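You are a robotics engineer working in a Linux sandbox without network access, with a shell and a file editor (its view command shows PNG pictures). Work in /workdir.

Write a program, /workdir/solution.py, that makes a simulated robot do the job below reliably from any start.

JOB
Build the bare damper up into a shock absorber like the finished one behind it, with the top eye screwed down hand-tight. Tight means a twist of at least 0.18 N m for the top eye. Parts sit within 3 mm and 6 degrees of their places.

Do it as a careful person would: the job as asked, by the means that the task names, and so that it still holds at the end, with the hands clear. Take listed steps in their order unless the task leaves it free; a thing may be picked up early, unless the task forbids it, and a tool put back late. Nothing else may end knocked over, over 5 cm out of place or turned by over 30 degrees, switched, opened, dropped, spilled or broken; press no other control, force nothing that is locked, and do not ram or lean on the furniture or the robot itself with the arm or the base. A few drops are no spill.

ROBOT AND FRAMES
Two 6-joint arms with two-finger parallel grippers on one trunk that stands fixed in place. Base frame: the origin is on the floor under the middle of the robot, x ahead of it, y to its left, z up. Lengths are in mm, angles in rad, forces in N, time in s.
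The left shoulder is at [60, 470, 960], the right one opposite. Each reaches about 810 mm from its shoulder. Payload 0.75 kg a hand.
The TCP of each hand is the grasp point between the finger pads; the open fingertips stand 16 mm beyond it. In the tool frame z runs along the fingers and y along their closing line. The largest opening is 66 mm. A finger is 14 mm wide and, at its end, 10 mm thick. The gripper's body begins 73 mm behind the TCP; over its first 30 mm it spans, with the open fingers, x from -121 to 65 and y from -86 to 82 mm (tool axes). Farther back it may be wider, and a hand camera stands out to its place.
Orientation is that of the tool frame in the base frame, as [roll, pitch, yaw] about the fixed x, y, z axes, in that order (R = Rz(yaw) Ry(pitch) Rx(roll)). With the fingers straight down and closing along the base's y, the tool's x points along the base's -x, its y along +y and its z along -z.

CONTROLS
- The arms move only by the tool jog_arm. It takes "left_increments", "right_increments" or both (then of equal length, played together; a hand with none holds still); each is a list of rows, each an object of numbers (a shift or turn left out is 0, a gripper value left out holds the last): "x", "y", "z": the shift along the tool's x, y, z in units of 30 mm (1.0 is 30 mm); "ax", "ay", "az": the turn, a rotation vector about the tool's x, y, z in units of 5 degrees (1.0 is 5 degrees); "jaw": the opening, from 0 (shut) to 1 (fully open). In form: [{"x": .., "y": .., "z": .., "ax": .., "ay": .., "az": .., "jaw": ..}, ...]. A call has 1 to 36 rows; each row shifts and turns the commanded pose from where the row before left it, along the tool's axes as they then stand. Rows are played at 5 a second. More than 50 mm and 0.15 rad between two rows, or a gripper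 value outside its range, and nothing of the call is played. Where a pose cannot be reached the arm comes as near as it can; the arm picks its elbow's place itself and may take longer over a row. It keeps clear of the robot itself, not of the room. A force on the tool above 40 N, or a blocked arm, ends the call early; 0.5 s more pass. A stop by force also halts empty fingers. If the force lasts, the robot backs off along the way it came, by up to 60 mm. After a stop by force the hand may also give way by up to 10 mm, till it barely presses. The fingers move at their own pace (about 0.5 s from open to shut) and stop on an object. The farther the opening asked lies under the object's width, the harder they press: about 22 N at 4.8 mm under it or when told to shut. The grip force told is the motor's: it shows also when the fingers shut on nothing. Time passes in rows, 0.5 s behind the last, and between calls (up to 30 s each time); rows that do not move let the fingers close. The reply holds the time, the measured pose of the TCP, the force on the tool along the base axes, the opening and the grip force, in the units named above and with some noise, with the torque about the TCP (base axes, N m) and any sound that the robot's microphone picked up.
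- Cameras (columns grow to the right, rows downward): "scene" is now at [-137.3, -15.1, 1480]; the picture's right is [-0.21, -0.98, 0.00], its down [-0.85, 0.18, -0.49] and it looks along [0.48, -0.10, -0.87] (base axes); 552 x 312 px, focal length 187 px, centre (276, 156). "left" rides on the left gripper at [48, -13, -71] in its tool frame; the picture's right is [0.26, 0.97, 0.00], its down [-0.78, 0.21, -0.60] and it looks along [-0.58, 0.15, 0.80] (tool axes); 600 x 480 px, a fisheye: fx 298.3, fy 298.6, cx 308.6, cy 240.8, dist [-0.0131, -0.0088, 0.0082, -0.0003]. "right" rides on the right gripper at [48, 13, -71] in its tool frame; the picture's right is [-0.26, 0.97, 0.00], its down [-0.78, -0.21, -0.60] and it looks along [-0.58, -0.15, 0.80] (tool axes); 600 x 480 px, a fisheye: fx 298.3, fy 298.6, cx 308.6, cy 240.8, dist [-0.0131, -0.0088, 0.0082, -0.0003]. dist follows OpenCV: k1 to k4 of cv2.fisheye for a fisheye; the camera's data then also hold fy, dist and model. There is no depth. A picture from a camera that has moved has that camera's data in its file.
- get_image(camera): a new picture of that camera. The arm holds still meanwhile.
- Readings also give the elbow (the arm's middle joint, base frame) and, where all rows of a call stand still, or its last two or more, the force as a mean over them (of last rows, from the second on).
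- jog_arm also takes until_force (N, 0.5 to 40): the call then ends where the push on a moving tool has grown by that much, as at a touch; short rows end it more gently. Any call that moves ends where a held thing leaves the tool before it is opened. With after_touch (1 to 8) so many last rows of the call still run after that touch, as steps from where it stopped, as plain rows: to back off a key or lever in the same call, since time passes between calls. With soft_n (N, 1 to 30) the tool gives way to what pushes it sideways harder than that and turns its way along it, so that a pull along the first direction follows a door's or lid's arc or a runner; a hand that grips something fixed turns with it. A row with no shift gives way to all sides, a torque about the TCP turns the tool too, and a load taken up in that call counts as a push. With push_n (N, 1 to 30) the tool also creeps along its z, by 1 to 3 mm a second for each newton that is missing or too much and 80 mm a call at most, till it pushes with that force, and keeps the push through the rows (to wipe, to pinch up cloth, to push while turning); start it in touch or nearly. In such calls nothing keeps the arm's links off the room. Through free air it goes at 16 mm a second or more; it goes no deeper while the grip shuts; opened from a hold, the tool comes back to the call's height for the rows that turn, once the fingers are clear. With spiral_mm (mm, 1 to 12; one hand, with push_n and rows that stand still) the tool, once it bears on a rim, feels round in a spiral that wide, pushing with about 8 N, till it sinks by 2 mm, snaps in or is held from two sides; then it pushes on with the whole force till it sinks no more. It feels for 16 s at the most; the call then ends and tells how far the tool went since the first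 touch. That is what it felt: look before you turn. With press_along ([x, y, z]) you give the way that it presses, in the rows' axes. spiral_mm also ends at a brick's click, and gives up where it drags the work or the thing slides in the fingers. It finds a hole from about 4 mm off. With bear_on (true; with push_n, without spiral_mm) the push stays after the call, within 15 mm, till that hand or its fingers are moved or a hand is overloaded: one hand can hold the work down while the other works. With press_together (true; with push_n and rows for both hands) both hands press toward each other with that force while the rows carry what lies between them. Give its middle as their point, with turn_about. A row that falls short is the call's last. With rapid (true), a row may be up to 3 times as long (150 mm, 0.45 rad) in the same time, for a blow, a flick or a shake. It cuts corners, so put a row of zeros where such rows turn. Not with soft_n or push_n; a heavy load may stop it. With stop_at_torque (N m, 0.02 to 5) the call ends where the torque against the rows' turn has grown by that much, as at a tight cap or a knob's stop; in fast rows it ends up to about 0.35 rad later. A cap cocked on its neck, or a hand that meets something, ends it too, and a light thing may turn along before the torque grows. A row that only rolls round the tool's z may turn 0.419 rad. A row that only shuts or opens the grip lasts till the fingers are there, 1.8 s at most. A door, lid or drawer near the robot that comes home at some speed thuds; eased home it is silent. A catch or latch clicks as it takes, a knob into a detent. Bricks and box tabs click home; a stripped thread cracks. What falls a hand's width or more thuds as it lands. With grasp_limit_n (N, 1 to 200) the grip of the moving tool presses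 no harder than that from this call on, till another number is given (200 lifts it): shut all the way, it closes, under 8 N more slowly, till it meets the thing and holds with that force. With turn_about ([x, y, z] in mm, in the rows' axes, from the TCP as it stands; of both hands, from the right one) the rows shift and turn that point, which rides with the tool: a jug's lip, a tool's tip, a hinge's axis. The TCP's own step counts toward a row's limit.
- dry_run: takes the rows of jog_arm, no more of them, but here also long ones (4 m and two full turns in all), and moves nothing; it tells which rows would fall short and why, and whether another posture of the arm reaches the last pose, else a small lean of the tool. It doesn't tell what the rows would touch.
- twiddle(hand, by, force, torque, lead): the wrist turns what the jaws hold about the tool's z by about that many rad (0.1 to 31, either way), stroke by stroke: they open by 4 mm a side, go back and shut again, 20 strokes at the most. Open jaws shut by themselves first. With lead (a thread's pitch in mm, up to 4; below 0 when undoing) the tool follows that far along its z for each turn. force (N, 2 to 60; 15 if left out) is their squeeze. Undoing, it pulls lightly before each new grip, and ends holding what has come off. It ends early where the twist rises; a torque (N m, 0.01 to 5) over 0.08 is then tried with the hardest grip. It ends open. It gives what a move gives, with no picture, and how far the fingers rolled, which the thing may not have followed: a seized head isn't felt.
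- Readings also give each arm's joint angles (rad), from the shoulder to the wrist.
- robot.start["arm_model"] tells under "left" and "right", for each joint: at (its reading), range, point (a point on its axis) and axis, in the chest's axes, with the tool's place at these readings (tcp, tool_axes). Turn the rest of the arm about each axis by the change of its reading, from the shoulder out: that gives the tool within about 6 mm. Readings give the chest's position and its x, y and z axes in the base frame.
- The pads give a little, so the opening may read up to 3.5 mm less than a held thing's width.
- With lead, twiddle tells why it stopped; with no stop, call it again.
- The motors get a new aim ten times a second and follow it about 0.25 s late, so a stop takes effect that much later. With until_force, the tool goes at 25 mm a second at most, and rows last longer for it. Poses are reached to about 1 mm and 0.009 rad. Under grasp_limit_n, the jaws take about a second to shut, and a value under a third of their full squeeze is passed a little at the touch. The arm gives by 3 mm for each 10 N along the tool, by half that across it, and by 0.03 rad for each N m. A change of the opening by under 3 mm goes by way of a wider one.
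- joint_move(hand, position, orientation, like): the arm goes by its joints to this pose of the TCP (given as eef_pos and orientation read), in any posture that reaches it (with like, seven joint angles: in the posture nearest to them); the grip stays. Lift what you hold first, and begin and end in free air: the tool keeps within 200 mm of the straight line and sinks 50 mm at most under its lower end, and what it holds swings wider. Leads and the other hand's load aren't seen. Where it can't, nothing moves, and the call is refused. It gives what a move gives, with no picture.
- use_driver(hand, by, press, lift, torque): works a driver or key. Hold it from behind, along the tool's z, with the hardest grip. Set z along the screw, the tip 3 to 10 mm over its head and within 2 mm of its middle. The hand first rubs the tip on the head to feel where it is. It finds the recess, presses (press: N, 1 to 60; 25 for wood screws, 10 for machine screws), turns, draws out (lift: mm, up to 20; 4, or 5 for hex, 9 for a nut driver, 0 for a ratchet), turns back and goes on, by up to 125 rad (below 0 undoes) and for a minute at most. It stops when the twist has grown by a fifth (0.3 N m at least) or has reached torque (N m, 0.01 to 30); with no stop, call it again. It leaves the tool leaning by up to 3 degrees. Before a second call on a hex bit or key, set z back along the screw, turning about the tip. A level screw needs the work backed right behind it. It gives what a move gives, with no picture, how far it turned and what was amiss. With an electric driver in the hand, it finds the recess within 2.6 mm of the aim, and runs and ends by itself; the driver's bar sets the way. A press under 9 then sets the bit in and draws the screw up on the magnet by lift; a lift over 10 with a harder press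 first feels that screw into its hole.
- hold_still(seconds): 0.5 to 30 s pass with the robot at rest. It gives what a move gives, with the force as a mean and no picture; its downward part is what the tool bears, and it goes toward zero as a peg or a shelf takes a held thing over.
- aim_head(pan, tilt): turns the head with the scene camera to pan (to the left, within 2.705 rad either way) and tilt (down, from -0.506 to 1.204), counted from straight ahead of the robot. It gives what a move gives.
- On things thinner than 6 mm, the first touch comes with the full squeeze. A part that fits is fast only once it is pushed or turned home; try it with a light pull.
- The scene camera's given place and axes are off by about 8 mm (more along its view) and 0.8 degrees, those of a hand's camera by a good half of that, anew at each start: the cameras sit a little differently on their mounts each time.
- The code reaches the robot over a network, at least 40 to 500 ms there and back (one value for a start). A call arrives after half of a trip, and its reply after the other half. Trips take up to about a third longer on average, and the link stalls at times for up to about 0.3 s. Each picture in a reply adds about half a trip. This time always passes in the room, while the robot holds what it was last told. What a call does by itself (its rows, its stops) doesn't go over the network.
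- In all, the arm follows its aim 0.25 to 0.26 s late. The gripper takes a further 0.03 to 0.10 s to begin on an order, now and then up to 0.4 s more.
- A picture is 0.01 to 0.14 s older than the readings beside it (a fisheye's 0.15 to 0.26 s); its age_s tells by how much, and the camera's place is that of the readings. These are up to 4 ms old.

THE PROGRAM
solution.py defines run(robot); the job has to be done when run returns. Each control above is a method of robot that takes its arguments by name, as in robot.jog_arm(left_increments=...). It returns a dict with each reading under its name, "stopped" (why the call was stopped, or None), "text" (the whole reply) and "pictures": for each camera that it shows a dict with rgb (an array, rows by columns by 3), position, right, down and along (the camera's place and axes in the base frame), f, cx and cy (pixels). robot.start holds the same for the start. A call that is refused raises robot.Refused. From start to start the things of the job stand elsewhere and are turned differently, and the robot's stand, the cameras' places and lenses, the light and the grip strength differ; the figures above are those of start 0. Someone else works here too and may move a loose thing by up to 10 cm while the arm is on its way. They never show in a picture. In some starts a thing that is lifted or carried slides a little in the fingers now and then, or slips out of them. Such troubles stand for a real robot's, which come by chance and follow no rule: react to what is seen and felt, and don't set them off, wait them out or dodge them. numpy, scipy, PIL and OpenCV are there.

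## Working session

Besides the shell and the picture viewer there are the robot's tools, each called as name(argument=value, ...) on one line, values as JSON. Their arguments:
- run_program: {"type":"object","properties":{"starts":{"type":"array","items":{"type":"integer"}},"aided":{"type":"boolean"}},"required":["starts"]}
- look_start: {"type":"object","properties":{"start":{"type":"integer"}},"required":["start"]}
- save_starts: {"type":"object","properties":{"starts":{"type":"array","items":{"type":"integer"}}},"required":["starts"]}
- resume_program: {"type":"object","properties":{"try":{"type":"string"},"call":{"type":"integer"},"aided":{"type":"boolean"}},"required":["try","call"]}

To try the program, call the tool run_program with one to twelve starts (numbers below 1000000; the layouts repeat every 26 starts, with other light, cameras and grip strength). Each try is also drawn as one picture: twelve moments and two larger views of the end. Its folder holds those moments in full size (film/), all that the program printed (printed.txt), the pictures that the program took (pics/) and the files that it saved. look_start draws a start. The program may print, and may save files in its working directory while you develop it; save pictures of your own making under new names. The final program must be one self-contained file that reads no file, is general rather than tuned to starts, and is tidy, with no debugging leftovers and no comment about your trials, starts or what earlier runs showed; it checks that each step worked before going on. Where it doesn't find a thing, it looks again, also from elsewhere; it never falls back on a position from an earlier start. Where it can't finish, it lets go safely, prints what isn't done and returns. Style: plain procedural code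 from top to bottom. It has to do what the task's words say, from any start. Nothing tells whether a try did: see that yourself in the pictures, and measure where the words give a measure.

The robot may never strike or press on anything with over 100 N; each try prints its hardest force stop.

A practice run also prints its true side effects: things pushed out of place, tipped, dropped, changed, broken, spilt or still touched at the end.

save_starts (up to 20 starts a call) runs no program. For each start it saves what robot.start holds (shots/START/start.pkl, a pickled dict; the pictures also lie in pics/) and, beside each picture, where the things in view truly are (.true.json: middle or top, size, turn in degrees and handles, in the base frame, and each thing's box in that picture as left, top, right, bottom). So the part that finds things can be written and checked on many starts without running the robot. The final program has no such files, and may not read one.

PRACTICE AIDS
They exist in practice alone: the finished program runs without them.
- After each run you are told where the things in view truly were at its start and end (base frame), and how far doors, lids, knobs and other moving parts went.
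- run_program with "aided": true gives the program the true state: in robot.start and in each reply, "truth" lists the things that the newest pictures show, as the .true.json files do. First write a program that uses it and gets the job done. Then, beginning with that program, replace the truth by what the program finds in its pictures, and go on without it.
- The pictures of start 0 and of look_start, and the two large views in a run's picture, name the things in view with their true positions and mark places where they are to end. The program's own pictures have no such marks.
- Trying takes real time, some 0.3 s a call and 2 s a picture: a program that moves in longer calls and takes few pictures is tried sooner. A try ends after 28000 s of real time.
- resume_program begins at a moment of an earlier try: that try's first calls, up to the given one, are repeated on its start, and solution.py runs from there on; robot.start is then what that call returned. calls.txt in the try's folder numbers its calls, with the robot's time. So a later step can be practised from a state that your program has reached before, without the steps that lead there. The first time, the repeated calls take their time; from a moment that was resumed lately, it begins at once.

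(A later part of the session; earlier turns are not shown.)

```bash
cd /workdir/src; cat z_dbg.py b_see.py
```

```text
import pickle, time, os  # DBG
np.set_printoptions(precision=2, suppress=True, linewidth=170)  # DBG
DEG = np.array([1, 1, 1, 57.3, 57.3, 57.3])  # DBG
VIEWS = []  # DBG
def note(*a):  # DBG
    print("%5.1f" % getattr(now, "reading", {}).get("clock", 0), *[("%.2f" % v if isinstance(v, (float, np.floating)) else v) for v in a])  # DBG
def keep_view(view):  # DBG
    view["n"] = len(VIEWS); view["marks"] = []; view["opening"] = opening(view["hand"]) if "hand" in view else 0; VIEWS.append(view)  # DBG
    view["mount"] = now.mount.get(view.get("hand"))  # DBG
    view["state"] = {k: pickle.loads(pickle.dumps(getattr(now, k))) for k in ("damper", "fitted", "loose", "held", "errors", "doubt", "finished") if hasattr(now, k)}  # DBG
    note("picture", view["n"], view.get("hand"))  # DBG
def overlay(view, shape, frame):  # DBG
    eye = carry(inverse(frame), view["pose"][:3, 3]); P = outline(shape, eye)[0]; P = P[~hidden(shape, P, eye)]  # DBG
    view.get("marks", []).append(project(view, carry(inverse(view["pose"]) @ frame, P)).astype(np.float32))  # DBG
def dump():  # DBG
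    pickle.dump([{k: v for k, v in w.items() if k not in ("soft", "cues", "free")} for w in VIEWS], open("views.pkl", "wb"))  # DBG
def extras(r):  # DBG
    return {k: v for k, v in r.items() if not any(w in k for w in ("eef_pos", "orientation", "left_", "right_", "chest", "head pan", "text", "pictures", "clock", "stopped", "truth", "joints allow", "taken"))}  # DBG
class Counted:  # DBG
    def __init__(s, robot, n=0): s.robot, s.n, s.start, s.Refused = robot, n, robot.start, robot.Refused  # DBG
    def __getattr__(s, name):  # DBG
        def call(**kw):  # DBG
            s.n += 1; r = getattr(s.robot, name)(**kw)  # DBG
            if r.get("truth") and name == "get_image": note("  truth", [(t["name"].split()[-1], t["centre"], t["yaw"], t["tilt"]) for t in r["truth"] if t["name"].endswith(WATCH[0])])  # DBG
            if "heard" in r: note("  HEARD", r["heard"])  # DBG
            return r  # DBG
        return call  # DBG
WATCH = ["top eye"]  # DBG
def checkpoint(tag):  # DBG
    note("checkpoint", tag, "call", now.robot.n)  # DBG
    if tag in PARTS: WATCH[0] = tag  # DBG
    pickle.dump((now.robot.n, {k: v for k, v in vars(now).items() if k not in ("robot", "views")}), open("state_%s.pkl" % tag.split()[-1], "wb"))  # DBG
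def restore(robot, path):  # DBG
    n, state = pickle.load(open(path, "rb")); vars(now).update(state); now.robot = Counted(robot, n)  # DBG
VERBOSE = False  # DBG
now.inject = np.zeros(3)  # DBG
# ---------------------------------------------------------------- shapes
# A shape is a list of (kind, pose, data): solids that hide things, and edges that show in a picture.

def curve(points, kind="edge"):
    return [(kind, np.eye(4), (points, unit(np.gradient(points, axis=0))))]


def line(start, end):
    count = max(3, int(np.linalg.norm(np.subtract(end, start)) / 2.5))
    return curve(np.linspace(start, end, 2 * count + 1)[1::2])


def rim(radius, height):
    angles = np.linspace(0, 2 * np.pi, int(2.5 * radius) + 4, endpoint=False)
    return curve(np.column_stack([radius * np.cos(angles), radius * np.sin(angles), height + 0 * angles]))


def post(radius, bottom, top, kind="post"):
    return [(kind, pose((bottom + top) / 2 * Z), (radius, (top - bottom) / 2))]


def disc(radius, bottom, top):
    return post(radius, bottom, top) + rim(radius, bottom) + rim(radius, top)


def block(half_x, half_y, bottom, top):
    return [("block", pose((bottom + top) / 2 * Z), np.array([half_x, half_y, (top - bottom) / 2]))]


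def polygon(corners, height):
    return [edge for k in range(len(corners)) for edge in line([*corners[k - 1], height], [*corners[k], height])]


def placed(frame, shape):
    return [(kind, frame @ own, data) for kind, own, data in shape]


def coil():
    turns = np.linspace(0, COIL_TURNS[-1], 260)
    angles = 2 * np.pi * turns
    heights = np.interp(turns, COIL_TURNS, COIL_HEIGHTS)
    return curve(np.column_stack([COIL_RADIUS * np.cos(angles), COIL_RADIUS * np.sin(angles), heights]), "wire")


COIL_RADIUS, WIRE_RADIUS = 21.4, 2.8
COIL_TURNS, COIL_HEIGHTS = (0, 0.8, 6.7, 7.5), (3, 7.9, 108.3, 113.2)
ROD_TIP = 192.0
PLATE = [(-35, -42), (35, -42), (35, 42), (-35, 42)]
DAMPER = (block(35, 42, 0, 6.5) + polygon(PLATE, 0) + polygon(PLATE, 6.5) + block(16, 12, 7, 33)
          + [edge for x in (-23, 23) for y in (-30, 30) for edge in placed(pose((x, y, 0)), rim(7, 9))]
          + disc(22, 41, 44) + disc(15, 44, 113) + post(12, 113, 116, "core") + disc(5, 116, ROD_TIP))
EYE_RING = pose(32.5 * Z, turn(np.pi / 2 * X))
NUT = [(10.4 * np.cos(k * np.pi / 3), 10.4 * np.sin(k * np.pi / 3)) for k in range(6)]
SHAPES = {
    "collar": disc(25.4, 0, 7.5) + disc(18.2, 7.5, 18) + rim(15.5, 18) + rim(15.5, 0),
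    "bump stop": disc(13, 0, 21.3) + rim(5.1, 21.3),
    "spring": coil(),
    "cap": disc(25.5, 6.4, 18) + rim(5.3, 18),
    "top eye": (placed(EYE_RING, disc(15.2, -10, 10) + rim(11.6, -10.7) + rim(11.6, 10.7)) + post(9, 0, 16, "core")
                + polygon(NUT, 0) + [edge for corner in NUT for edge in line([*corner, 0], [*corner, 15.5])]),
}
# Colour probes: (cue, weight, radius, height) of rings about a thing's upright axis.
PROBES = {
    "damper": [("red", 1, 30, 8), ("red", -1, 66, 0), ("wood", 0.4, 66, 0), ("dark", 0.35, 8, 60),
               ("dark", 0.35, 8, 100), ("red", -0.5, 8, 100), ("red", -0.5, 18, 140)],
    "finished": [("red", 0.6, 36, 8), ("red", 0.5, 18, 80), ("red", 0.5, 18, 140), ("dark", 0.6, 14, 175),
                 ("red", -0.6, 66, 0), ("dark", -0.4, 40, 175)],
    "collar": [("grey", 0.5, 21, 8), ("wood", -0.5, 21, 8), ("wood", 0.7, 35, 8), ("dark", -0.5, 21, 8),
               ("grey", -0.3, 35, 8), ("red", -1, 21, 8)],
    "bump stop": [("yellow", 0.5, 9, 8), ("yellow", 0.5, 9, 18), ("yellow", -0.7, 24, 8)],
    "spring": [("red", 0.5, 18, 18), ("red", 0.5, 18, 60), ("red", 0.5, 18, 100), ("red", -0.5, 42, 60),
               ("dark", -0.5, 8, 60)],
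    "cap": [("grey", 0.5, 11, 18), ("grey", 0.5, 21, 18), ("dark", 0.2, 16, 18), ("grey", -0.5, 35, 18),
            ("wood", 0.3, 37, 18), ("red", -1, 35, 18)],
    "top eye": [("wood", -0.3, 5, 18), ("wood", -0.4, 8, 36), ("grey", 0.4, 8, 36), ("wood", 0.7, 27, 36),
                ("yellow", -1, 5, 18), ("red", -1, 5, 18)],
}


def hidden(shape, points, eye):
    """Which points lie behind one of the shape's solids, seen from eye."""
    result = np.zeros(len(points), bool)
    for kind, frame, data in shape:
        if kind in ("edge", "wire"):
            continue
        start = (points - frame[:3, 3]) @ frame[:3, :3]
        way = (eye - points) @ frame[:3, :3] + 1e-9
        half = (data if kind == "block" else np.array([1e6, 1e6, data[1]])) - 0.15
        low, high = (-half - start) / way, (half - start) / way
        enter, leave = np.minimum(low, high).max(1), np.maximum(low, high).min(1)
        if kind != "block":
            square = (way[:, :2] ** 2).sum(1)
            middle = -(start[:, :2] * way[:, :2]).sum(1) / square
            depth = middle ** 2 - ((start[:, :2] ** 2).sum(1) - (data[0] - 0.15) ** 2) / square
            chord = np.sqrt(np.maximum(depth, 0))
            enter, leave = np.maximum(enter, middle - chord), np.minimum(leave, middle + chord)
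        result |= np.maximum(enter, 0) < np.minimum(leave, 1)
    return result


def outline(shape, eye):
    """Points on the shape's edges and silhouettes seen from eye, their directions, and which are on red wire."""
    edges = []
    for kind, frame, data in shape:
        local = carry(inverse(frame), eye)
        if kind == "edge":
            edges.append((frame, *data, False))
        elif kind == "wire":
            for along in (data[1], -data[1]):
                across = WIRE_RADIUS * unit(np.cross(along, local - data[0]))
                cosines = unit(data[0] + 1.6 * across - local) @ unit(data[0] - local).T
                bare = ((1 - cosines ** 2) * ((data[0] - local) ** 2).sum(1)).min(1) > WIRE_RADIUS ** 2
                edges.append((frame, (data[0] + across)[bare], along[bare], True))
        elif kind == "post" and np.hypot(*local[:2]) > 1.05 * data[0]:
            for side in (-1, 1):
                foot = turn((bearing(local) + side * np.arccos(data[0] / np.hypot(*local[:2]))) * Z) @ X * data[0]
                edges.append((frame, *line(foot - data[1] * Z, foot + data[1] * Z)[0][2], False))
    return (np.vstack([carry(frame, points) for frame, points, _, _ in edges]),
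            np.vstack([along @ frame[:3, :3].T for frame, _, along, _ in edges]),
            np.concatenate([np.full(len(points), red) for _, points, _, red in edges]))


# ---------------------------------------------------------------- pictures

def project(view, points):
    """The pixels of points given in the camera's axes."""
    across = np.hypot(points[..., 0], points[..., 1]) + 1e-9
    if "dist" in view:
        angle = np.arctan2(across, points[..., 2])
        scale = angle * np.polyval([*view["dist"][::-1], 1], np.minimum(angle, 1.4) ** 2) / across
    else:
        scale = 1 / np.maximum(points[..., 2], 1e-3)
    focal = [view["f"], view.get("fy", view["f"])]
    return points[..., :2] * scale[..., None] * focal + [view["cx"], view["cy"]]


def sample(image, pixels):
    flat = np.clip(pixels, -9, 9999).astype(np.float32).reshape(len(pixels), -1, 2)
    values = cv2.remap(image, flat[..., 0], flat[..., 1], cv2.INTER_LINEAR)
    return values.reshape(pixels.shape[:-1] + image.shape[2:])


def ramp(values, low, high):
    return np.clip((values - low) / (high - low), 0, 1)


def cues(view):
    """Maps of how red, yellow, dark, grey or wooden each pixel is, judged against the table around it."""
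    if "cues" not in view:
        logs = np.log(cv2.GaussianBlur(view["rgb"].astype(np.float32), (0, 0), 0.6) + 10)
        tones = np.dstack([logs[..., 0] - logs[..., 1], logs[..., 1] - logs[..., 2], logs.mean(2)])
        warm, green, light = tones.transpose(2, 0, 1)
        table = (view["free"] > 0) & (warm + green > 0.3) & (np.abs(warm - green + 0.1) < 0.17) & (light > 4.2)
        tones -= np.median(tones[table if table.sum() > 500 else view["free"] > 0], axis=0)
        table = view["free"] * (np.abs(tones) < [0.1, 0.12, 0.7]).all(2)
        sums = cv2.GaussianBlur((np.dstack([tones, np.ones_like(table)]) * table[..., None])[::4, ::4], (0, 0), 6)
        sums = cv2.resize(sums, table.shape[::-1])
        warm, green, light = (tones - sums[..., :3] / (sums[..., 3:] + 0.02)).transpose(2, 0, 1)
        maps = {"red": ramp(warm - green, 0.15, 0.4) * ramp(warm, -0.02, 0.1),
                "yellow": ramp(green - warm, 0.2, 0.45) * ramp(light, -0.9, -0.6),
                "dark": ramp(-light, 0.35, 0.8) * ramp(warm, 0.35, 0.1),
                "grey": ramp(-warm - green, 0.12, 0.32),
                "wood": ramp(np.hypot(warm, green), 0.2, 0.07) * ramp(np.abs(light), 0.5, 0.2)}
        view["cues"] = {name: (values * view["free"]).astype(np.float32) for name, values in maps.items()}
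    return view["cues"]


def search(views, probes, centre, span, count):
    """The places on the table within span of centre where the probes fit best, as (pose, score)."""
    step, border = 3, 24
    ticks = step * np.arange(-span // step - border, span // step + border + 1)
    grid = np.stack(np.meshgrid(centre[0] + ticks, centre[1] + ticks, [TABLE], indexing="ij"), -1)[:, :, 0]
    pixels = {height: [project(view, carry(inverse(view["pose"]), grid + height * Z)) for view in views]
              for height in {probe[3] for probe in probes}}
    offsets = step * np.hypot(*np.mgrid[-border:border + 1, -border:border + 1])
    scores = 0
    for cue, weight, radius, height in probes:
        ring = ramp(np.abs(offsets - radius), step, 0)
        hits = sum(sample(cues(view)[cue], at) for view, at in zip(views, pixels[height]))
        seen = sum(sample(view["free"], at) for view, at in zip(views, pixels[height]))
        hits, seen = (cv2.filter2D(layer, -1, ring / ring.sum()) for layer in (hits, seen))
        scores = scores + weight * hits / np.maximum(seen, 0.6)
    scores[np.linalg.norm(grid[..., :2] - centre[:2], axis=2) > span] = -9
    found = []
    while len(found) < count and scores.max() > -9:
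        best = grid[np.unravel_index(scores.argmax(), scores.shape)]
        found.append((pose(best), scores.max()))
        scores[np.linalg.norm(grid - best, axis=2) < 30] = -9
    return found


def edges_across(view, pixels, normals, red, reach):
    """Where along each normal the picture has edges, and how clear they are. On red wire only red ones count."""
    steps = np.arange(-reach - 1.5, reach + 1.51, 0.5)
    spots = pixels[:, None] + steps[:, None] * normals[:, None]
    along = (normals[:, ::-1] * [1, -1])[:, None]
    colours = sum(sample(view["soft"], spots + side * along) for side in (-1, 0, 1)) / 3
    changes = colours[:, 2:] - colours[:, :-2]
    slopes = np.where(red[:, None], np.maximum(changes @ [-0.7, 0.7, 0], 0), np.linalg.norm(changes, axis=2))
    before, here, after = slopes[:, :-2], slopes[:, 1:-1], slopes[:, 2:]
    peak = (here >= before) & (here > after)
    offsets = steps[2:-2] + 0.25 * (before - after) / np.minimum(before - 2 * here + after, -1e-6)
    return np.where(peak, offsets, 0), np.where(peak, here ** 2 / (here ** 2 + 64), 0) ** 2


def edge_terms(view, shape, frame, spread, width):
    """For the visible edge points of a shape: their pixel shift per unknown, and the edges near them."""
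    to_camera = inverse(view["pose"]) @ frame
    eye = inverse(to_camera)[:3, 3]
    points, along, red = outline(shape, eye)
    pixels = project(view, carry(to_camera, points))
    along = project(view, carry(to_camera, points + 0.1 * along)) - pixels
    length = np.linalg.norm(along, axis=1)
    keep = (length > 0.3 * np.median(length)) & (sample(view["free"], pixels) > 0.98)
    keep &= ~hidden(shape, points, eye) & ~hidden(view["screens"], carry(frame, points), view["pose"][:3, 3])
    if keep.sum() < 12:
        return None
    points, pixels, normals = points[keep], pixels[keep], unit(along[keep, ::-1] * [-1, 1])
    shifts = [((project(view, carry(to_camera @ nudge(1e-3 * twist), points)) - pixels) * normals).sum(1)
              for twist in spread.T]
    return (1e3 * np.array(shifts).T, *edges_across(view, pixels, normals, red[keep], np.ceil(2.5 * width)))


def fit(views, shape, frame, spread, widths=(6, 4, 2.5, 1.5, 1, 0.8)):
    """Move a shape from frame till its edges lie on those in the views.

    The columns of spread are the twists by which it may be off. Gives its pose, the share of its edge
    points that found an edge, and the information that the edges hold on the columns.
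    """
    unknowns = np.zeros(spread.shape[1])
    for width in widths:
        terms = [edge_terms(view, shape, frame @ nudge(spread @ unknowns), spread, width) for view in views]
        if not any(terms):
            return frame, 0.0, None
        shifts, offsets, clarity = (np.vstack(column) for column in zip(*filter(None, terms)))
        change = np.zeros_like(unknowns)
        for _ in range(6):
            pull = clarity * np.exp(-0.5 * ((offsets - (shifts @ change)[:, None]) / width) ** 2)
            matched = pull.sum(1) / (pull.sum(1) + 0.15)
            weighted = shifts.T * matched / max(width, 1.5) ** 2
            wanted = (pull * offsets).sum(1) / (pull.sum(1) + 1e-9)
            change = np.linalg.solve(weighted @ shifts + np.eye(len(change)), weighted @ wanted - unknowns)
        unknowns = unknowns + change
    return frame @ nudge(spread @ unknowns), matched.sum() / max(len(matched), 40), weighted @ shifts


def best_fit(views, shape, frames, spread, widths=(6, 4, 2.5, 1.5, 1, 0.8)):
    """Fit from several first guesses and finish the most promising ones."""
    rough = sorted((fit(views, shape, frame, spread, widths[:-2]) for frame in frames), key=lambda found: -found[1])
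    return max((fit(views, shape, found[0], spread, widths[-3:]) for found in rough[:3]), key=lambda found: found[1])


# ---------------------------------------------------------------- the hand cameras

# Corners of a finger in the tool frame, y counted outward from its inner face.
FINGER_CORNERS = np.array([[8.3, 0.39, 15.53], [-1.45, -0.03, 14.15], [-25.25, 6.64, -51.25], [17.9, 24.51, -35.48]])
FINGER_HULLS = (np.vstack([FINGER_CORNERS, [[-25, 24, -51], [21, 5, -40]]]),
                np.array([[22, 3, -38], [28, 3, -48], [28, 26, -48], [21, 26, -36], [-26, 5, -55], [-26, 26, -55],
                          [26, 3, -68], [26, 28, -68], [-23, 5, -74], [-23, 28, -74]]))


def drawn_mount(hand):
    """The camera's pose on the tool as the robot tells it."""
    along = unit(np.array([-0.5768, -0.1528 * SIDE[hand], 0.8025]))
    right = unit(np.cross(Z, along)) * -1
    return pose((48, 13 * SIDE[hand], -71), np.column_stack([right, np.cross(along, right), along]))


def on_fingers(points, opening):
    return [(points + opening / 2 * Y) * [1, side, 1] for side in (-1, 1)]


def clear_of_fingers(view, mount, opening):
    """1 where the picture shows the room, 0 on the fingers and outside the lens."""
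    free = np.zeros(view["rgb"].shape[:2], np.uint8)
    cv2.circle(free, (int(view["cx"]), int(view["cy"])), 305, 1, -1)
    for hull in FINGER_HULLS:
        for corners in on_fingers(hull, opening):
            points = np.linspace(corners[:, None], corners[None], 7).reshape(-1, 3)
            pixels = project(view, carry(inverse(mount), points))
            cv2.fillConvexPoly(free, cv2.convexHull(pixels.astype(np.int32)), 0)
    return cv2.erode(free, np.ones((7, 7)), borderValue=0).astype(np.float32)


def take_picture(camera):
    view = dict(now.robot.get_image(camera=camera)["pictures"][camera], screens=[])
    view["soft"] = cv2.GaussianBlur(16 * np.sqrt(view["rgb"].astype(np.float32) + 8), (0, 0), 0.6)
    view["free"] = np.ones(view["rgb"].shape[:2], np.float32)
    view["pose"] = pose(view["position"], np.column_stack([view["right"], view["down"], view["along"]]))
    return view


def measure_mount(hand, view):
    """Find from the edges of the open fingers how the camera sits on the tool."""
    edges = []
    for tip, heel, back, knuckle in on_fingers(FINGER_CORNERS, 66):
        for start, end, first, last in ((tip, heel, .15, .85), (heel, back, .03, .9), (tip, knuckle, .05, .75)):
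            edges += line(start + first * (end - start), start + last * (end - start))
    view = dict(view, pose=drawn_mount(hand))
    guesses = [pose(shift) for shift in ((0, 0, 0), (4, 0, -4), (-4, 0, 4), (0, 5, 0), (0, -5, 0), (4, 0, 4), (-4, 0, -4))]
    about_camera = pose(view["pose"][:3, 3])
    found, score, _ = best_fit([view], placed(inverse(about_camera), edges), [about_camera @ g for g in guesses],
                               np.diag([4, 4, 4, 0.004, 0.004, 0.004]), (10, 6, 4, 2.5, 1.5, 1, 0.8))
    note("mount", hand, score, (about_camera @ inverse(found) @ view["pose"])[:3, 3])  # DBG
    if score > now.mount_score[hand]:
        now.mount[hand], now.mount_score[hand] = about_camera @ inverse(found) @ view["pose"], score


def look(hand):
    """A picture from the hand's camera, with the camera's true pose as far as it is known."""
    view = take_picture(hand)
    if now.mount_score[hand] < 0.8 and opening(hand) > 64:
        measure_mount(hand, view)
    view.update(hand=hand, joints=read_joints(hand), free=clear_of_fingers(view, now.mount[hand], opening(hand)))
    view["pose"] = tool_pose(hand) @ now.mount[hand]
    keep_view(view)  # DBG
    return view


# ---------------------------------------------------------------- measuring the arms against the damper

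def misfit(hand, sighting, errors):
    """The twist between the damper and where a sighting puts it, if the arm has these errors."""
    seen = tool_pose(hand, sighting["joints"], errors) @ sighting["damper"]
    return twist_of(inverse(now.damper) @ seen)


def misfit_slopes(hand, sighting):
    errors = now.errors[hand]
    here = misfit(hand, sighting, errors)
    return np.array([misfit(hand, sighting, errors + 1e-4 * step) - here for step in np.diag(ARM_DOUBT)]).T / 1e-4


def play_in(slopes):
    """The covariance that play and reading steps of the joints add to a single sighting."""
    joints = slopes[:, :6] * 0.0012 / ARM_DOUBT[:6]
    return joints @ joints.T + np.diag([0.3, 0.3, 0.3, 0.0015, 0.0015, 0.0015]) ** 2


def calibrate(hand):
    """Solve for the arm's errors from all its sightings; the newest counts most."""
    for _ in range(3):
        information, pull = np.eye(len(ARM_DOUBT)), -now.errors[hand] / ARM_DOUBT
        for sighting in now.sightings[hand]:
            slopes = misfit_slopes(hand, sighting)
            age = 1 if sighting is now.sightings[hand][-1] else 3
            weighted = slopes.T @ np.linalg.inv(sighting["doubt"] + age * play_in(slopes))
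            information += weighted @ slopes
            pull -= weighted @ misfit(hand, sighting, now.errors[hand])
        now.errors[hand] = now.errors[hand] + ARM_DOUBT * np.linalg.solve(information, pull)
    now.doubt[hand] = np.linalg.inv(information)


def first_guesses(view, headings):
    """Poses of the damper to start from while the arm may be degrees off."""
    eye = view["pose"][:3, 3]
    spot = search([view], PROBES["damper"], now.damper[:3, 3], 120, 1)[0][0][:3, 3]
    swing = turn(np.cross(unit(now.damper[:3, 3] - eye), unit(spot - eye)))
    middle = pose(eye + unit(spot - eye) * np.linalg.norm(now.damper[:3, 3] - eye), swing @ now.damper[:3, :3])
    return [middle @ pose(axes=turn(heading * Z)) for heading in headings]


def sight_damper(view):
    """Fit the damper in a hand's picture and let that improve the arm's calibration. True if it was seen."""
    hand = view["hand"]
    sighting = {"joints": view["joints"], "damper": inverse(tool_pose(hand, view["joints"])) @ now.damper}
    slopes = misfit_slopes(hand, sighting)
    spread = np.linalg.cholesky(slopes @ now.doubt[hand] @ slopes.T + 9 * play_in(slopes))
    shape = DAMPER + [piece for name, frame in now.fitted.items() for piece in placed(frame, SHAPES[name])]
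    first_of_all = not any(now.sightings.values())
    if now.sightings[hand]:
        guesses = [now.damper]
    else:
        guesses = first_guesses(view, np.arange(-1.4, 1.6, 0.26) if first_of_all else (-0.12, 0, 0.12))
    if len(now.sightings[hand]) < 3:
        found, score, information = best_fit([view], shape, guesses, spread, (10, 8, 6, 4, 3, 2, 1.5, 1, 0.8))
    else:
        found, score, information = fit([view], shape, now.damper, spread, (4, 2.5, 1.5, 1, 0.8))
    note("damper", hand, score, twist_of(inverse(now.damper) @ found) * DEG)  # DBG
    overlay(view, shape, found)  # DBG
    if score < (0.55 if len(now.sightings[hand]) < 3 else 0.4):
        return False
    if first_of_all:
        now.damper = pose(now.damper[:3, 3], turn(bearing(found[:, 0]) * Z))
    sighting["damper"] = now.mount[hand] @ inverse(view["pose"]) @ found
    sighting["doubt"] = spread @ np.linalg.inv(information + 0.05 * np.eye(6)) @ spread.T
    now.sightings[hand].append(sighting)
    calibrate(hand)
    view["pose"] = now.damper @ inverse(found) @ view["pose"]
    return True
```

```bash
cd /workdir/src; cat c_find.py e_start.py
```

```text
# ---------------------------------------------------------------- the parts and where they are

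# radius and height; the height of its foot above the table once it is fitted, and where it meets a narrow
# fit on its way down; the height of the fingertips above its foot when gripped, and the widths then read.
PARTS = {
    "collar": SimpleNamespace(radius=25.5, height=18, seat=44, gate=116, tip=0.14, slide=(-3, 1), tips=-1, widths=(31, 53)),
    "bump stop": SimpleNamespace(radius=13, height=22, seat=115, gate=ROD_TIP, tip=0.17, slide=(-2, 1.5), tips=5, widths=(20, 28)),
    "spring": SimpleNamespace(radius=24.5, height=115, seat=51.5, gate=137, tips=80, widths=(42, 51)),
    "cap": SimpleNamespace(radius=25.5, height=18, seat=161, gate=ROD_TIP, tip=0.14, slide=(-2, 1.5), tips=5, widths=(46, 53)),
    "top eye": SimpleNamespace(radius=18, height=48, seat=183, gate=ROD_TIP, tip=0.14, slide=(-2, 1.5), tips=24, widths=(16, 33)),
}
HEADINGS = {"spring": np.arange(8) * np.pi / 4, "top eye": np.arange(6) * np.pi / 6}
ON_TABLE = np.diag([3, 3, 1, 0.004, 0.004, 0.25])


def pillars(without=None):
    """Everything on the table as upright cylinders: rows of x, y, radius and the height of the top."""
    things = [(now.damper, *size) for size in ((50, 10), (22, 44), (15, 116), (5, ROD_TIP))]
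    things += [(now.damper, PARTS[name].radius, PARTS[name].seat + PARTS[name].height) for name in now.fitted]
    things += [(frame, PARTS[name].radius, PARTS[name].height) for name, frame in now.loose.items() if name != without]
    for frame in now.finished:
        things += [(frame, 30, 235), (frame, 55, 10)] + [(frame @ pose((-58, y, 0)), 16, 32) for y in range(-40, 41, 20)]
    return np.array([(*frame[:2, 3], radius, frame[2, 3] + top) for frame, radius, top in things])


def room_at(place, without=None):
    """How far the nearest thing's side is from this place on the table."""
    things = pillars(without)
    return (np.linalg.norm(things[:, :2] - place[:2], axis=1) - things[:, 2]).min()


def screens(without=None):
    """The solids that may hide a part from a camera."""
    return [solid for x, y, radius, top in pillars(without) if top > TABLE + 40
            for solid in placed(pose((x, y, 0)), post(radius, TABLE, top, "core"))]


def in_sight(view, frame, name):
    """The share of the part's outline that the view would show if it stood at frame."""
    part = PARTS[name]
    points = carry(frame, np.vstack([rim(part.radius, level * part.height)[0][2][0] for level in (0.2, 1)]))
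    free = sample(view["free"], project(view, carry(inverse(view["pose"]), points)))
    return (free * ~hidden(screens(name), points, view["pose"][:3, 3])).mean()


def fit_part(name, views, frame, headings=(0,)):
    """Fit a part near frame in the views that show it best. Gives its pose and how well it fits."""
    def merit(view):
        return in_sight(view, frame, name) / np.linalg.norm(view["pose"][:3, 3] - frame[:3, 3])

    views = [dict(view, screens=screens(name)) for view in sorted(views, key=merit)[-2:]]
    distance = np.linalg.norm(views[-1]["pose"][:3, 3] - frame[:3, 3])
    widths = (8, 5, 3, 2, 1.5, 1, 0.8) if distance < 220 else (3, 2, 1.5, 1, 0.8)
    guesses = [frame @ pose(axes=turn(heading * Z)) for heading in headings]
    found, score, _ = best_fit(views, SHAPES[name], guesses, ON_TABLE, widths)
    overlay(views[-1], SHAPES[name], found)  # DBG
    return found, score


def locate(name, views, centre, span):
    """The pose of a part that stands within span of centre, or None if the views do not show it."""
    best, best_score = None, 0
    for frame, colour in search(views, PROBES[name], centre, span, 5):
        if colour > 0.3 and colour + 0.9 > best_score and room_at(frame[:3, 3], name) > 0:
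            found, score = fit_part(name, views, frame, HEADINGS.get(name, (0,)))
            note("  candidate", name, found[:3, 3], np.degrees(bearing(found[:, 0])), colour, score)  # DBG
            if score > 0.45 and colour + score > best_score:
                best, best_score = found, colour + score
    return best


# ---------------------------------------------------------------- looking over the table

def begin(robot):
    now.robot, now.reading = robot, robot.start
    now.robot = Counted(robot)  # DBG
    now.command = {hand: read_joints(hand) + SAG for hand in SIDE}
    now.adrift = {hand: True for hand in SIDE}
    now.leads = {hand: LEADS.copy() for hand in SIDE}
    now.parked = {hand: False for hand in SIDE}
    now.errors = {hand: np.zeros(len(ARM_DOUBT)) for hand in SIDE}
    now.doubt = {hand: np.eye(len(ARM_DOUBT)) for hand in SIDE}
    now.mount = {hand: drawn_mount(hand) for hand in SIDE}
    now.mount_score = {hand: 0.0 for hand in SIDE}
    now.sightings = {hand: [] for hand in SIDE}
    now.damper, now.held, now.finished = None, None, []
    now.loose, now.fitted, now.last_seen = {}, {}, {}


def find_damper():
    """Find the damper and the finished shock roughly, with the head camera."""
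    for hand in SIDE:
        now.parked[hand] = follow(hand, straight(hand, tool_pose(hand), rest_pose(hand)), 40, 66)
        anchor(hand)
    for pan, tilt in ((0, 0.9), (0.3, 1.0), (-0.3, 0.8)):
        now.reading = now.robot.aim_head(pan=pan, tilt=tilt)
        view = take_picture("scene")
        keep_view(view)  # DBG
        damper, score = search([view], PROBES["damper"], np.array([420, 0]), 330, 1)[0]
        note("scene damper", damper[:3, 3], score)  # DBG
        if score > 1.2:
            now.damper = damper
            now.finished = [search([view], PROBES["finished"], damper[:3, 3], 420, 1)[0][0]]
            return
    raise Unfinished("the damper is not to be seen")


def find_finished(views):
    for frame, score in search(views, PROBES["finished"], now.damper[:3, 3], 420, 4):
        note("finished", frame[:3, 3], score)  # DBG
        if score > 0.9 and np.linalg.norm(frame[:3, 3] - now.damper[:3, 3]) > 100:
            shape = DAMPER + [piece for name in ("collar", "cap")
                              for piece in placed(pose(PARTS[name].seat * Z), SHAPES[name])]
            guesses = [frame @ pose((x, y, 0), now.damper[:3, :3]) for x in (-10, 10) for y in (-10, 10)]
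            found, score, _ = best_fit(views, shape + post(24, 52, 167, "core"), guesses, 2 * ON_TABLE,
                                       (5, 3, 2, 1.5, 1, 0.8))
            note("finished", twist_of(inverse(now.damper) @ found) * DEG, score)  # DBG
            now.finished = [pose(found[:3, 3], now.damper[:3, :3])]
            return


def measure_arm(hand):
    """Look at the damper from several sides, which calibrates the arm. Gives the views."""
    views = []
    for slant, distance, swing in ((0.4, 410, 0), (0.66, 340, 0.7), (0.66, 340, -0.7), (0.7, 270, 0),
                                   (0.3, 440, 0.3), (0.55, 330, -0.3), (0.5, 300, 0.4)):
        travel(hand, viewpoint(hand, now.damper[:3, 3] + 60 * Z, slant, distance, swing), 66)
        view = look(hand)
        if sight_damper(view):
            views.append(view)
        if len(views) == 4:
            return views
    raise Unfinished(f"the {hand} camera does not find the damper")


def survey():
    """Calibrate both arms and find the parts in the same pictures."""
    find_damper()
    views = measure_arm("left") + measure_arm("right")
    find_finished(views)
    for name in ("spring", "bump stop", "cap", "collar", "top eye"):
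        frame = locate(name, views, now.damper[:3, 3], 340)
        if frame is not None:
            now.loose[name] = frame
```

```bash
cd /workdir/src; cat d_move.py
```

```text
# ---------------------------------------------------------------- keeping the hand clear

def box_points(xs, ys, zs):
    ticks = [np.linspace(low, high, int(abs(high - low) / 13) + 2) for low, high in (xs, ys, zs)]
    return np.stack(np.meshgrid(*ticks), -1).reshape(-1, 3)


FINGER_BULK = np.vstack([box_points((-4, 10), (0, 9), (3, 16)), box_points((-10, 17), (0, 18), (-20, -10)),
                         box_points((-22, 30), (3, 27), (-71, -35))])
HAND_BULK = np.vstack([box_points((-14, 22), (-77, 77), (-84, -71)), box_points((-28, 28), (-77, 77), (-96, -85)),
                       box_points((-37, -24), (-15, 15), (-90, -82)), box_points((-106, -24), (-24, 24), (-135, -91)),
                       box_points((-117, -107), (-24, 24), (-120, -104)), box_points((-37, 22), (-37, 37), (-220, -103))])
CAMERA_BULK = np.vstack([box_points((28, 45), (6, 20), (-88, -78)), box_points((46, 66), (0, 25), (-90, -66))])
DECK_EDGE, DECK_TOP = 172, 834  # the robot's own deck


def bulk(hand, gap):
    return np.vstack([*on_fingers(FINGER_BULK, gap), HAND_BULK, CAMERA_BULK * [1, SIDE[hand], 1]])


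def clearance(points, things):
    """The least distance of these points from the cylinders and from the robot's deck."""
    aside = np.linalg.norm(points[:, None, :2] - things[:, :2], axis=2) - things[:, 2]
    above = points[:, 2:] - things[:, 3]
    return min(np.maximum(aside, above).min(), np.maximum(points[:, 0] - DECK_EDGE, points[:, 2] - DECK_TOP).min())


def within_reach(hand, tool):
    """The pose, drawn in toward the shoulder as far as the arm needs."""
    inward = unit((shoulder(hand) - tool[:3, 3]) * [1, 1, 0])
    for distance in range(0, 400, 5):
        joints = joints_for(hand, pose(distance * inward) @ tool)
        if joints[1] < JOINT_HIGH[1] and min(joints[2], joints[2] + now.errors[hand][2]) > JOINT_LOW[2]:
            break
    return pose(distance * inward) @ tool


def leaned(hand, tool, pivot):
    """The pose, leaned outward about pivot by up to 4 degrees where the arm would be all but straight."""
    axis = np.cross(unit((pivot - shoulder(hand)) * [1, 1, 0]), Z)
    for lean in np.linspace(0, 0.07, 15):
        result = pose(pivot, turn(lean * axis)) @ pose(-pivot) @ tool
        if joints_for(hand, result)[2] + min(now.errors[hand][2], 0) > 0.45:
            break
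    return result


# ---------------------------------------------------------------- moving

# How far the command must be ahead of each joint to turn it backward or forward, against friction and weight.
LEADS = np.array([[-0.0055, -0.036, -0.016, -0.003, -0.003, -0.005], [0.0055, -0.01, -0.001, 0.003, 0.003, 0.005]])
SAG = LEADS.mean(0)


def opening(hand):
    return now.reading[hand + "_gripper_width"]


def holds(hand, name):
    low, high = PARTS[name].widths
    return low < opening(hand) < high


def held_frame(hand):
    return tool_pose(hand) @ now.held.pose


def row(twist=np.zeros(6)):
    values = np.r_[twist[:3] / 30, np.degrees(twist[3:]) / 5]
    return dict(zip(("x", "y", "z", "ax", "ay", "az"), map(float, values)))


def jog(hand, rows, **options):
    """Play rows. True if they all ran; if not, the robot's command starts anew from where the arm is."""
    for first in range(0, len(rows), 36):
        now.reading = now.robot.jog_arm(**{hand + "_increments": rows[first:first + 36]}, **options)
        ran = not now.reading["stopped"] and not any("out of reach" in key for key in now.reading)
        if not ran or "push_n" in options or "soft_n" in options:
            now.command[hand], now.adrift[hand] = read_joints(hand), True
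            note("  jog", hand, options, now.reading["stopped"], extras(now.reading))  # DBG
        if now.held and not holds(hand, now.held.name):
            name, now.last_seen[now.held.name], now.held = now.held.name, held_frame(hand)[:3, 3], None
            raise Lost(f"the {name} has left the fingers")
        if not ran:
            return False
    return True


def anchor(hand):
    """Rows only shift the robot's command, so after a stop or a push it is set outright, in free air."""
    tool = pose(shoulder(hand)) @ chain(now.command[hand])[-1]
    try:
        now.reading = now.robot.joint_move(hand=hand, position=tool[:3, 3].tolist(),
                                           orientation=Rotation.from_matrix(tool[:3, :3]).as_euler("xyz").tolist(),
                                           like=list(now.reading[hand + "_joint angles"]))
        now.adrift[hand] = False
    except now.robot.Refused as refusal:
        print("The command is left as it stands:", refusal)


def follow(hand, postures, pace, gap=None, **options):
    """Command the arm through these joint postures, by at most pace mm a row."""
    frames = [chain(now.command[hand])[-1]]
    for start, end in zip([now.command[hand], *postures], postures):
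        length = np.linalg.norm(chain(end)[-1][:3, 3] - chain(start)[-1][:3, 3])
        swing = np.abs(end - start)[:5].sum() + abs(end[5] - start[5])
        count = int(max(length / pace, swing / 0.14)) + 1
        frames += [chain(joints)[-1] for joints in np.linspace(start, end, count + 1)[1:]]
    rows = [row(twist_of(inverse(start) @ end)) for start, end in zip(frames, frames[1:])] + [row()]
    if gap is not None:
        rows[0]["jaw"] = min(gap / 66, 1.0)
    now.command[hand] = postures[-1]
    return jog(hand, rows, **options)


def straight(hand, start, end):
    """Joint postures along the straight way between two poses."""
    swing = twist_of(inverse(start) @ end)[3:]
    count = int(np.linalg.norm(end[:3, 3] - start[:3, 3]) / 20) + 1
    return [joints_for(hand, within_reach(hand, pose(start[:3, 3] + share * (end[:3, 3] - start[:3, 3]),
                                                     start[:3, :3] @ turn(share * swing))))
            for share in np.linspace(0, 1, count + 1)[1:]]


def glide(hand, target, pace=5, free=True, **options):
    """Go straight to a pose nearby.

    The joints stick, so each is commanded ahead by the lead that it needed when it last turned that way freely.
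    """
    leads, start = now.leads[hand], read_joints(hand)
    lead, stuck_at, way, postures = now.command[hand] - start, start, np.zeros(6, int), []
    for joints in straight(hand, tool_pose(hand), target):
        moving = np.abs(joints - stuck_at) > 0.0025
        way = np.where(moving, joints > stuck_at, way)
        lead, last_lead = np.where(moving, leads[way, range(6)], lead), lead
        postures += [stuck_at + lead] * bool(np.abs(lead - last_lead).max() > 0.005) + [joints + lead]
        stuck_at = np.where(moving, joints, stuck_at)
    at_rest = np.r_[joints[0] + leads[:, 0].mean(), postures[-1][1:]]
    ran = follow(hand, postures + [at_rest], pace, **options)
    if ran and free and not now.adrift[hand]:
        usual, telling = LEADS[way, range(6)], (joints - start) * (2 * way - 1) > 0.012
        needed = np.clip(postures[-1] - read_joints(hand), usual - 0.012, usual + 0.012)
        leads[way, range(6)] += telling * 0.5 * (needed - leads[way, range(6)])
    if VERBOSE: note("  glide", hand, np.r_[tool_pose(hand)[:3, 3] - target[:3, 3], twist_of(tool_pose(hand) @ inverse(target))[3:]] * DEG, now.reading[hand + "_contact_force"], ((joints - start) * 1000).round().astype(int), ((read_joints(hand) - joints) * 1000).round().astype(int))  # DBG
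    return ran


def route(hand, goal):
    """Joint postures that lead up, across over everything, and down to goal."""
    start, things, points = tool_pose(hand), pillars(), bulk(hand, 66)[::2]
    if now.held:
        part = PARTS[now.held.name]
        points = np.vstack([points, carry(now.held.pose, rim(part.radius, 0)[0][2][0])])
    best = (-np.inf, None)
    for level in range(int(TABLE) + 145, 1150, 25):
        rise = straight(hand, start, raised(start, max(level - start[2, 3], 0)))
        summit = raised(goal, max(level - goal[2, 3], 20))
        fall = straight(hand, summit, summit) + straight(hand, summit, goal)
        room = min(clearance(carry(tool_pose(hand, joints), points), things)
                   for joints in np.linspace(rise[-1], fall[0], 16))
        if room > best[0]:
            best = (room, rise + fall)
        if room > 30:
            break
    note("  route", hand, level, best[0])  # DBG
    return [joints + SAG for joints in best[1]]


def travel(hand, goal, gap=None):
    """Bring the hand to goal from above, with the other hand parked."""
    for other in SIDE:
        if other != hand:
            park(other)
    now.parked[hand] = False
    if not any(follow(hand, route(hand, goal), 25 if now.held else 35, gap) for _ in range(3)):
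        raise Unfinished(f"the {hand} arm is blocked on its way")
    if now.adrift[hand]:
        anchor(hand)


def rest_pose(hand):
    """High up in front of the hand's own shoulder."""
    return pose(shoulder(hand) + [270, 40 * SIDE[hand], 140], leaning(0, 0))


def park(hand):
    if not now.parked[hand]:
        now.parked[hand] = any(follow(hand, route(hand, rest_pose(hand)), 40, 66) for _ in range(3))


def set_fingers(hand, gap):
    jog(hand, [dict(row(), jaw=min(gap / 66, 1.0)), row()])


def viewpoint(hand, target, slant, distance, swing=0.0):
    """A free pose from which the hand's camera sees target, looking down at slant from the vertical."""
    heading = bearing(target - shoulder(hand))
    options = []
    for extra in (0, 0.4, -0.4, 0.8, -0.8, 1.3, -1.3):
        for lift in (0, 40, 80, 140):
            for tilt in (slant - 0.3, slant - 0.5, 0):
                eye = target - distance * leaning(slant, heading + swing + extra)[:, 2] + lift * Z
                axes = leaning(tilt, heading + swing + extra)
                tool = within_reach(hand, pose(eye - axes @ now.mount[hand][:3, 3], axes))
                room = clearance(carry(tool, bulk(hand, 66)), pillars())
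                blind = hidden(screens(), target[None] + [[0, 0, 0]], eye).any() and room_at(target) > 0
                trouble = 20 * max(0.05 - slack(hand, tool), 0) + max(35 - room, 0) / 5 + blind
                options.append((trouble + abs(extra) / 2 + lift / 150 + abs(slant - 0.3 - tilt), tool))
                if options[-1][0] < 0.01:
                    return tool
    return min(options, key=lambda option: option[0])[1]


# ---------------------------------------------------------------- choosing a grip

TILTS = np.radians([0, 12, 22, 32, 40])


def holding_pose(name, place, tilt, heading):
    """The tool pose that holds a part which stands at place."""
    axes = leaning(tilt, heading)
    pad, lowest = axes @ [0 if name == "top eye" else 3, 0, 9], axes @ [8, 0, 15.7]
    return pose(place - [pad[0], pad[1], lowest[2]] + PARTS[name].tips * Z, axes)


def grip_gap(name):
    """How wide the fingers open around a part."""
    return min(PARTS[name].widths[1] + 20, 66)


def awkwardness(hand, tool, rise, gap, things):
    """How bad a pose is that the hand comes down to from rise above it; infinite where it cannot."""
    leeway = min(slack(hand, tool), slack(hand, raised(tool, rise)))
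    if leeway < 0:
        return np.inf
    room = clearance(carry(tool, bulk(hand, gap)), things)
    if room < 3:
        return np.inf
    joints = joints_for(hand, tool)
    stretch = max(0.95 - joints_for(hand, raised(tool, rise))[2], 0)
    return ((max(22 - room, 0) / 7) ** 2 + 6 * max(0.25 - leeway, 0) + 4 * stretch
            + 0.5 * abs(joints[3]) + 0.15 * abs(joints[5]))


def least_awkward(hand, tools, rise, gap, things):
    return min(((awkwardness(hand, tool, rise, gap, things), tool) for tool in tools), key=lambda pair: pair[0])


def pick_pose(hand, name, frame, tilt):
    """The best way for this hand to take a part at frame with this tilt, as (awkwardness, tool pose)."""
    if name == "top eye":
        headings = bearing(frame[:, 0]) + np.arange(4) * np.pi / 2
    else:
        headings = np.radians(np.arange(0, 360, 12))
    tools = [holding_pose(name, frame[:3, 3], tilt, heading) for heading in headings]
    return least_awkward(hand, tools, 45, grip_gap(name), pillars(name))


def hover_pose(hand, name, tilt):
    """The best way for this hand to hold a part over the rod with this tilt, as (awkwardness, tool pose)."""
    place = now.damper[:3, 3] + (ROD_TIP + 20) * Z
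    outward = bearing(place - shoulder(hand))
    tools = [holding_pose(name, place, tilt, outward + swing) for swing in (0, 0.4, -0.4, 0.8, -0.8, 1.3, -1.3)]
    drop = ROD_TIP + 20 - max(PARTS[name].seat, ROD_TIP - 90 - PARTS[name].tips)
    cost, tool = least_awkward(hand, [raised(tool, -drop) for tool in tools], drop, grip_gap(name),
                               pillars(name)[4 + len(now.fitted):])
    return cost, raised(tool, drop)


def direct_plans(name, frame):
    """Ways to take a part from frame and put it on with the same hand: (cost, hand, tilt, tool), best first."""
    plans = []
    for hand in SIDE:
        for tilt in TILTS:
            putting = hover_pose(hand, name, tilt)[0]
            if putting < np.inf:
                taking, tool = pick_pose(hand, name, frame, tilt)
                plans.append((taking + putting + 2 * tilt + 0.3 * now.parked[hand], hand, tilt, tool))
    return sorted(plans, key=lambda plan: plan[0])
```

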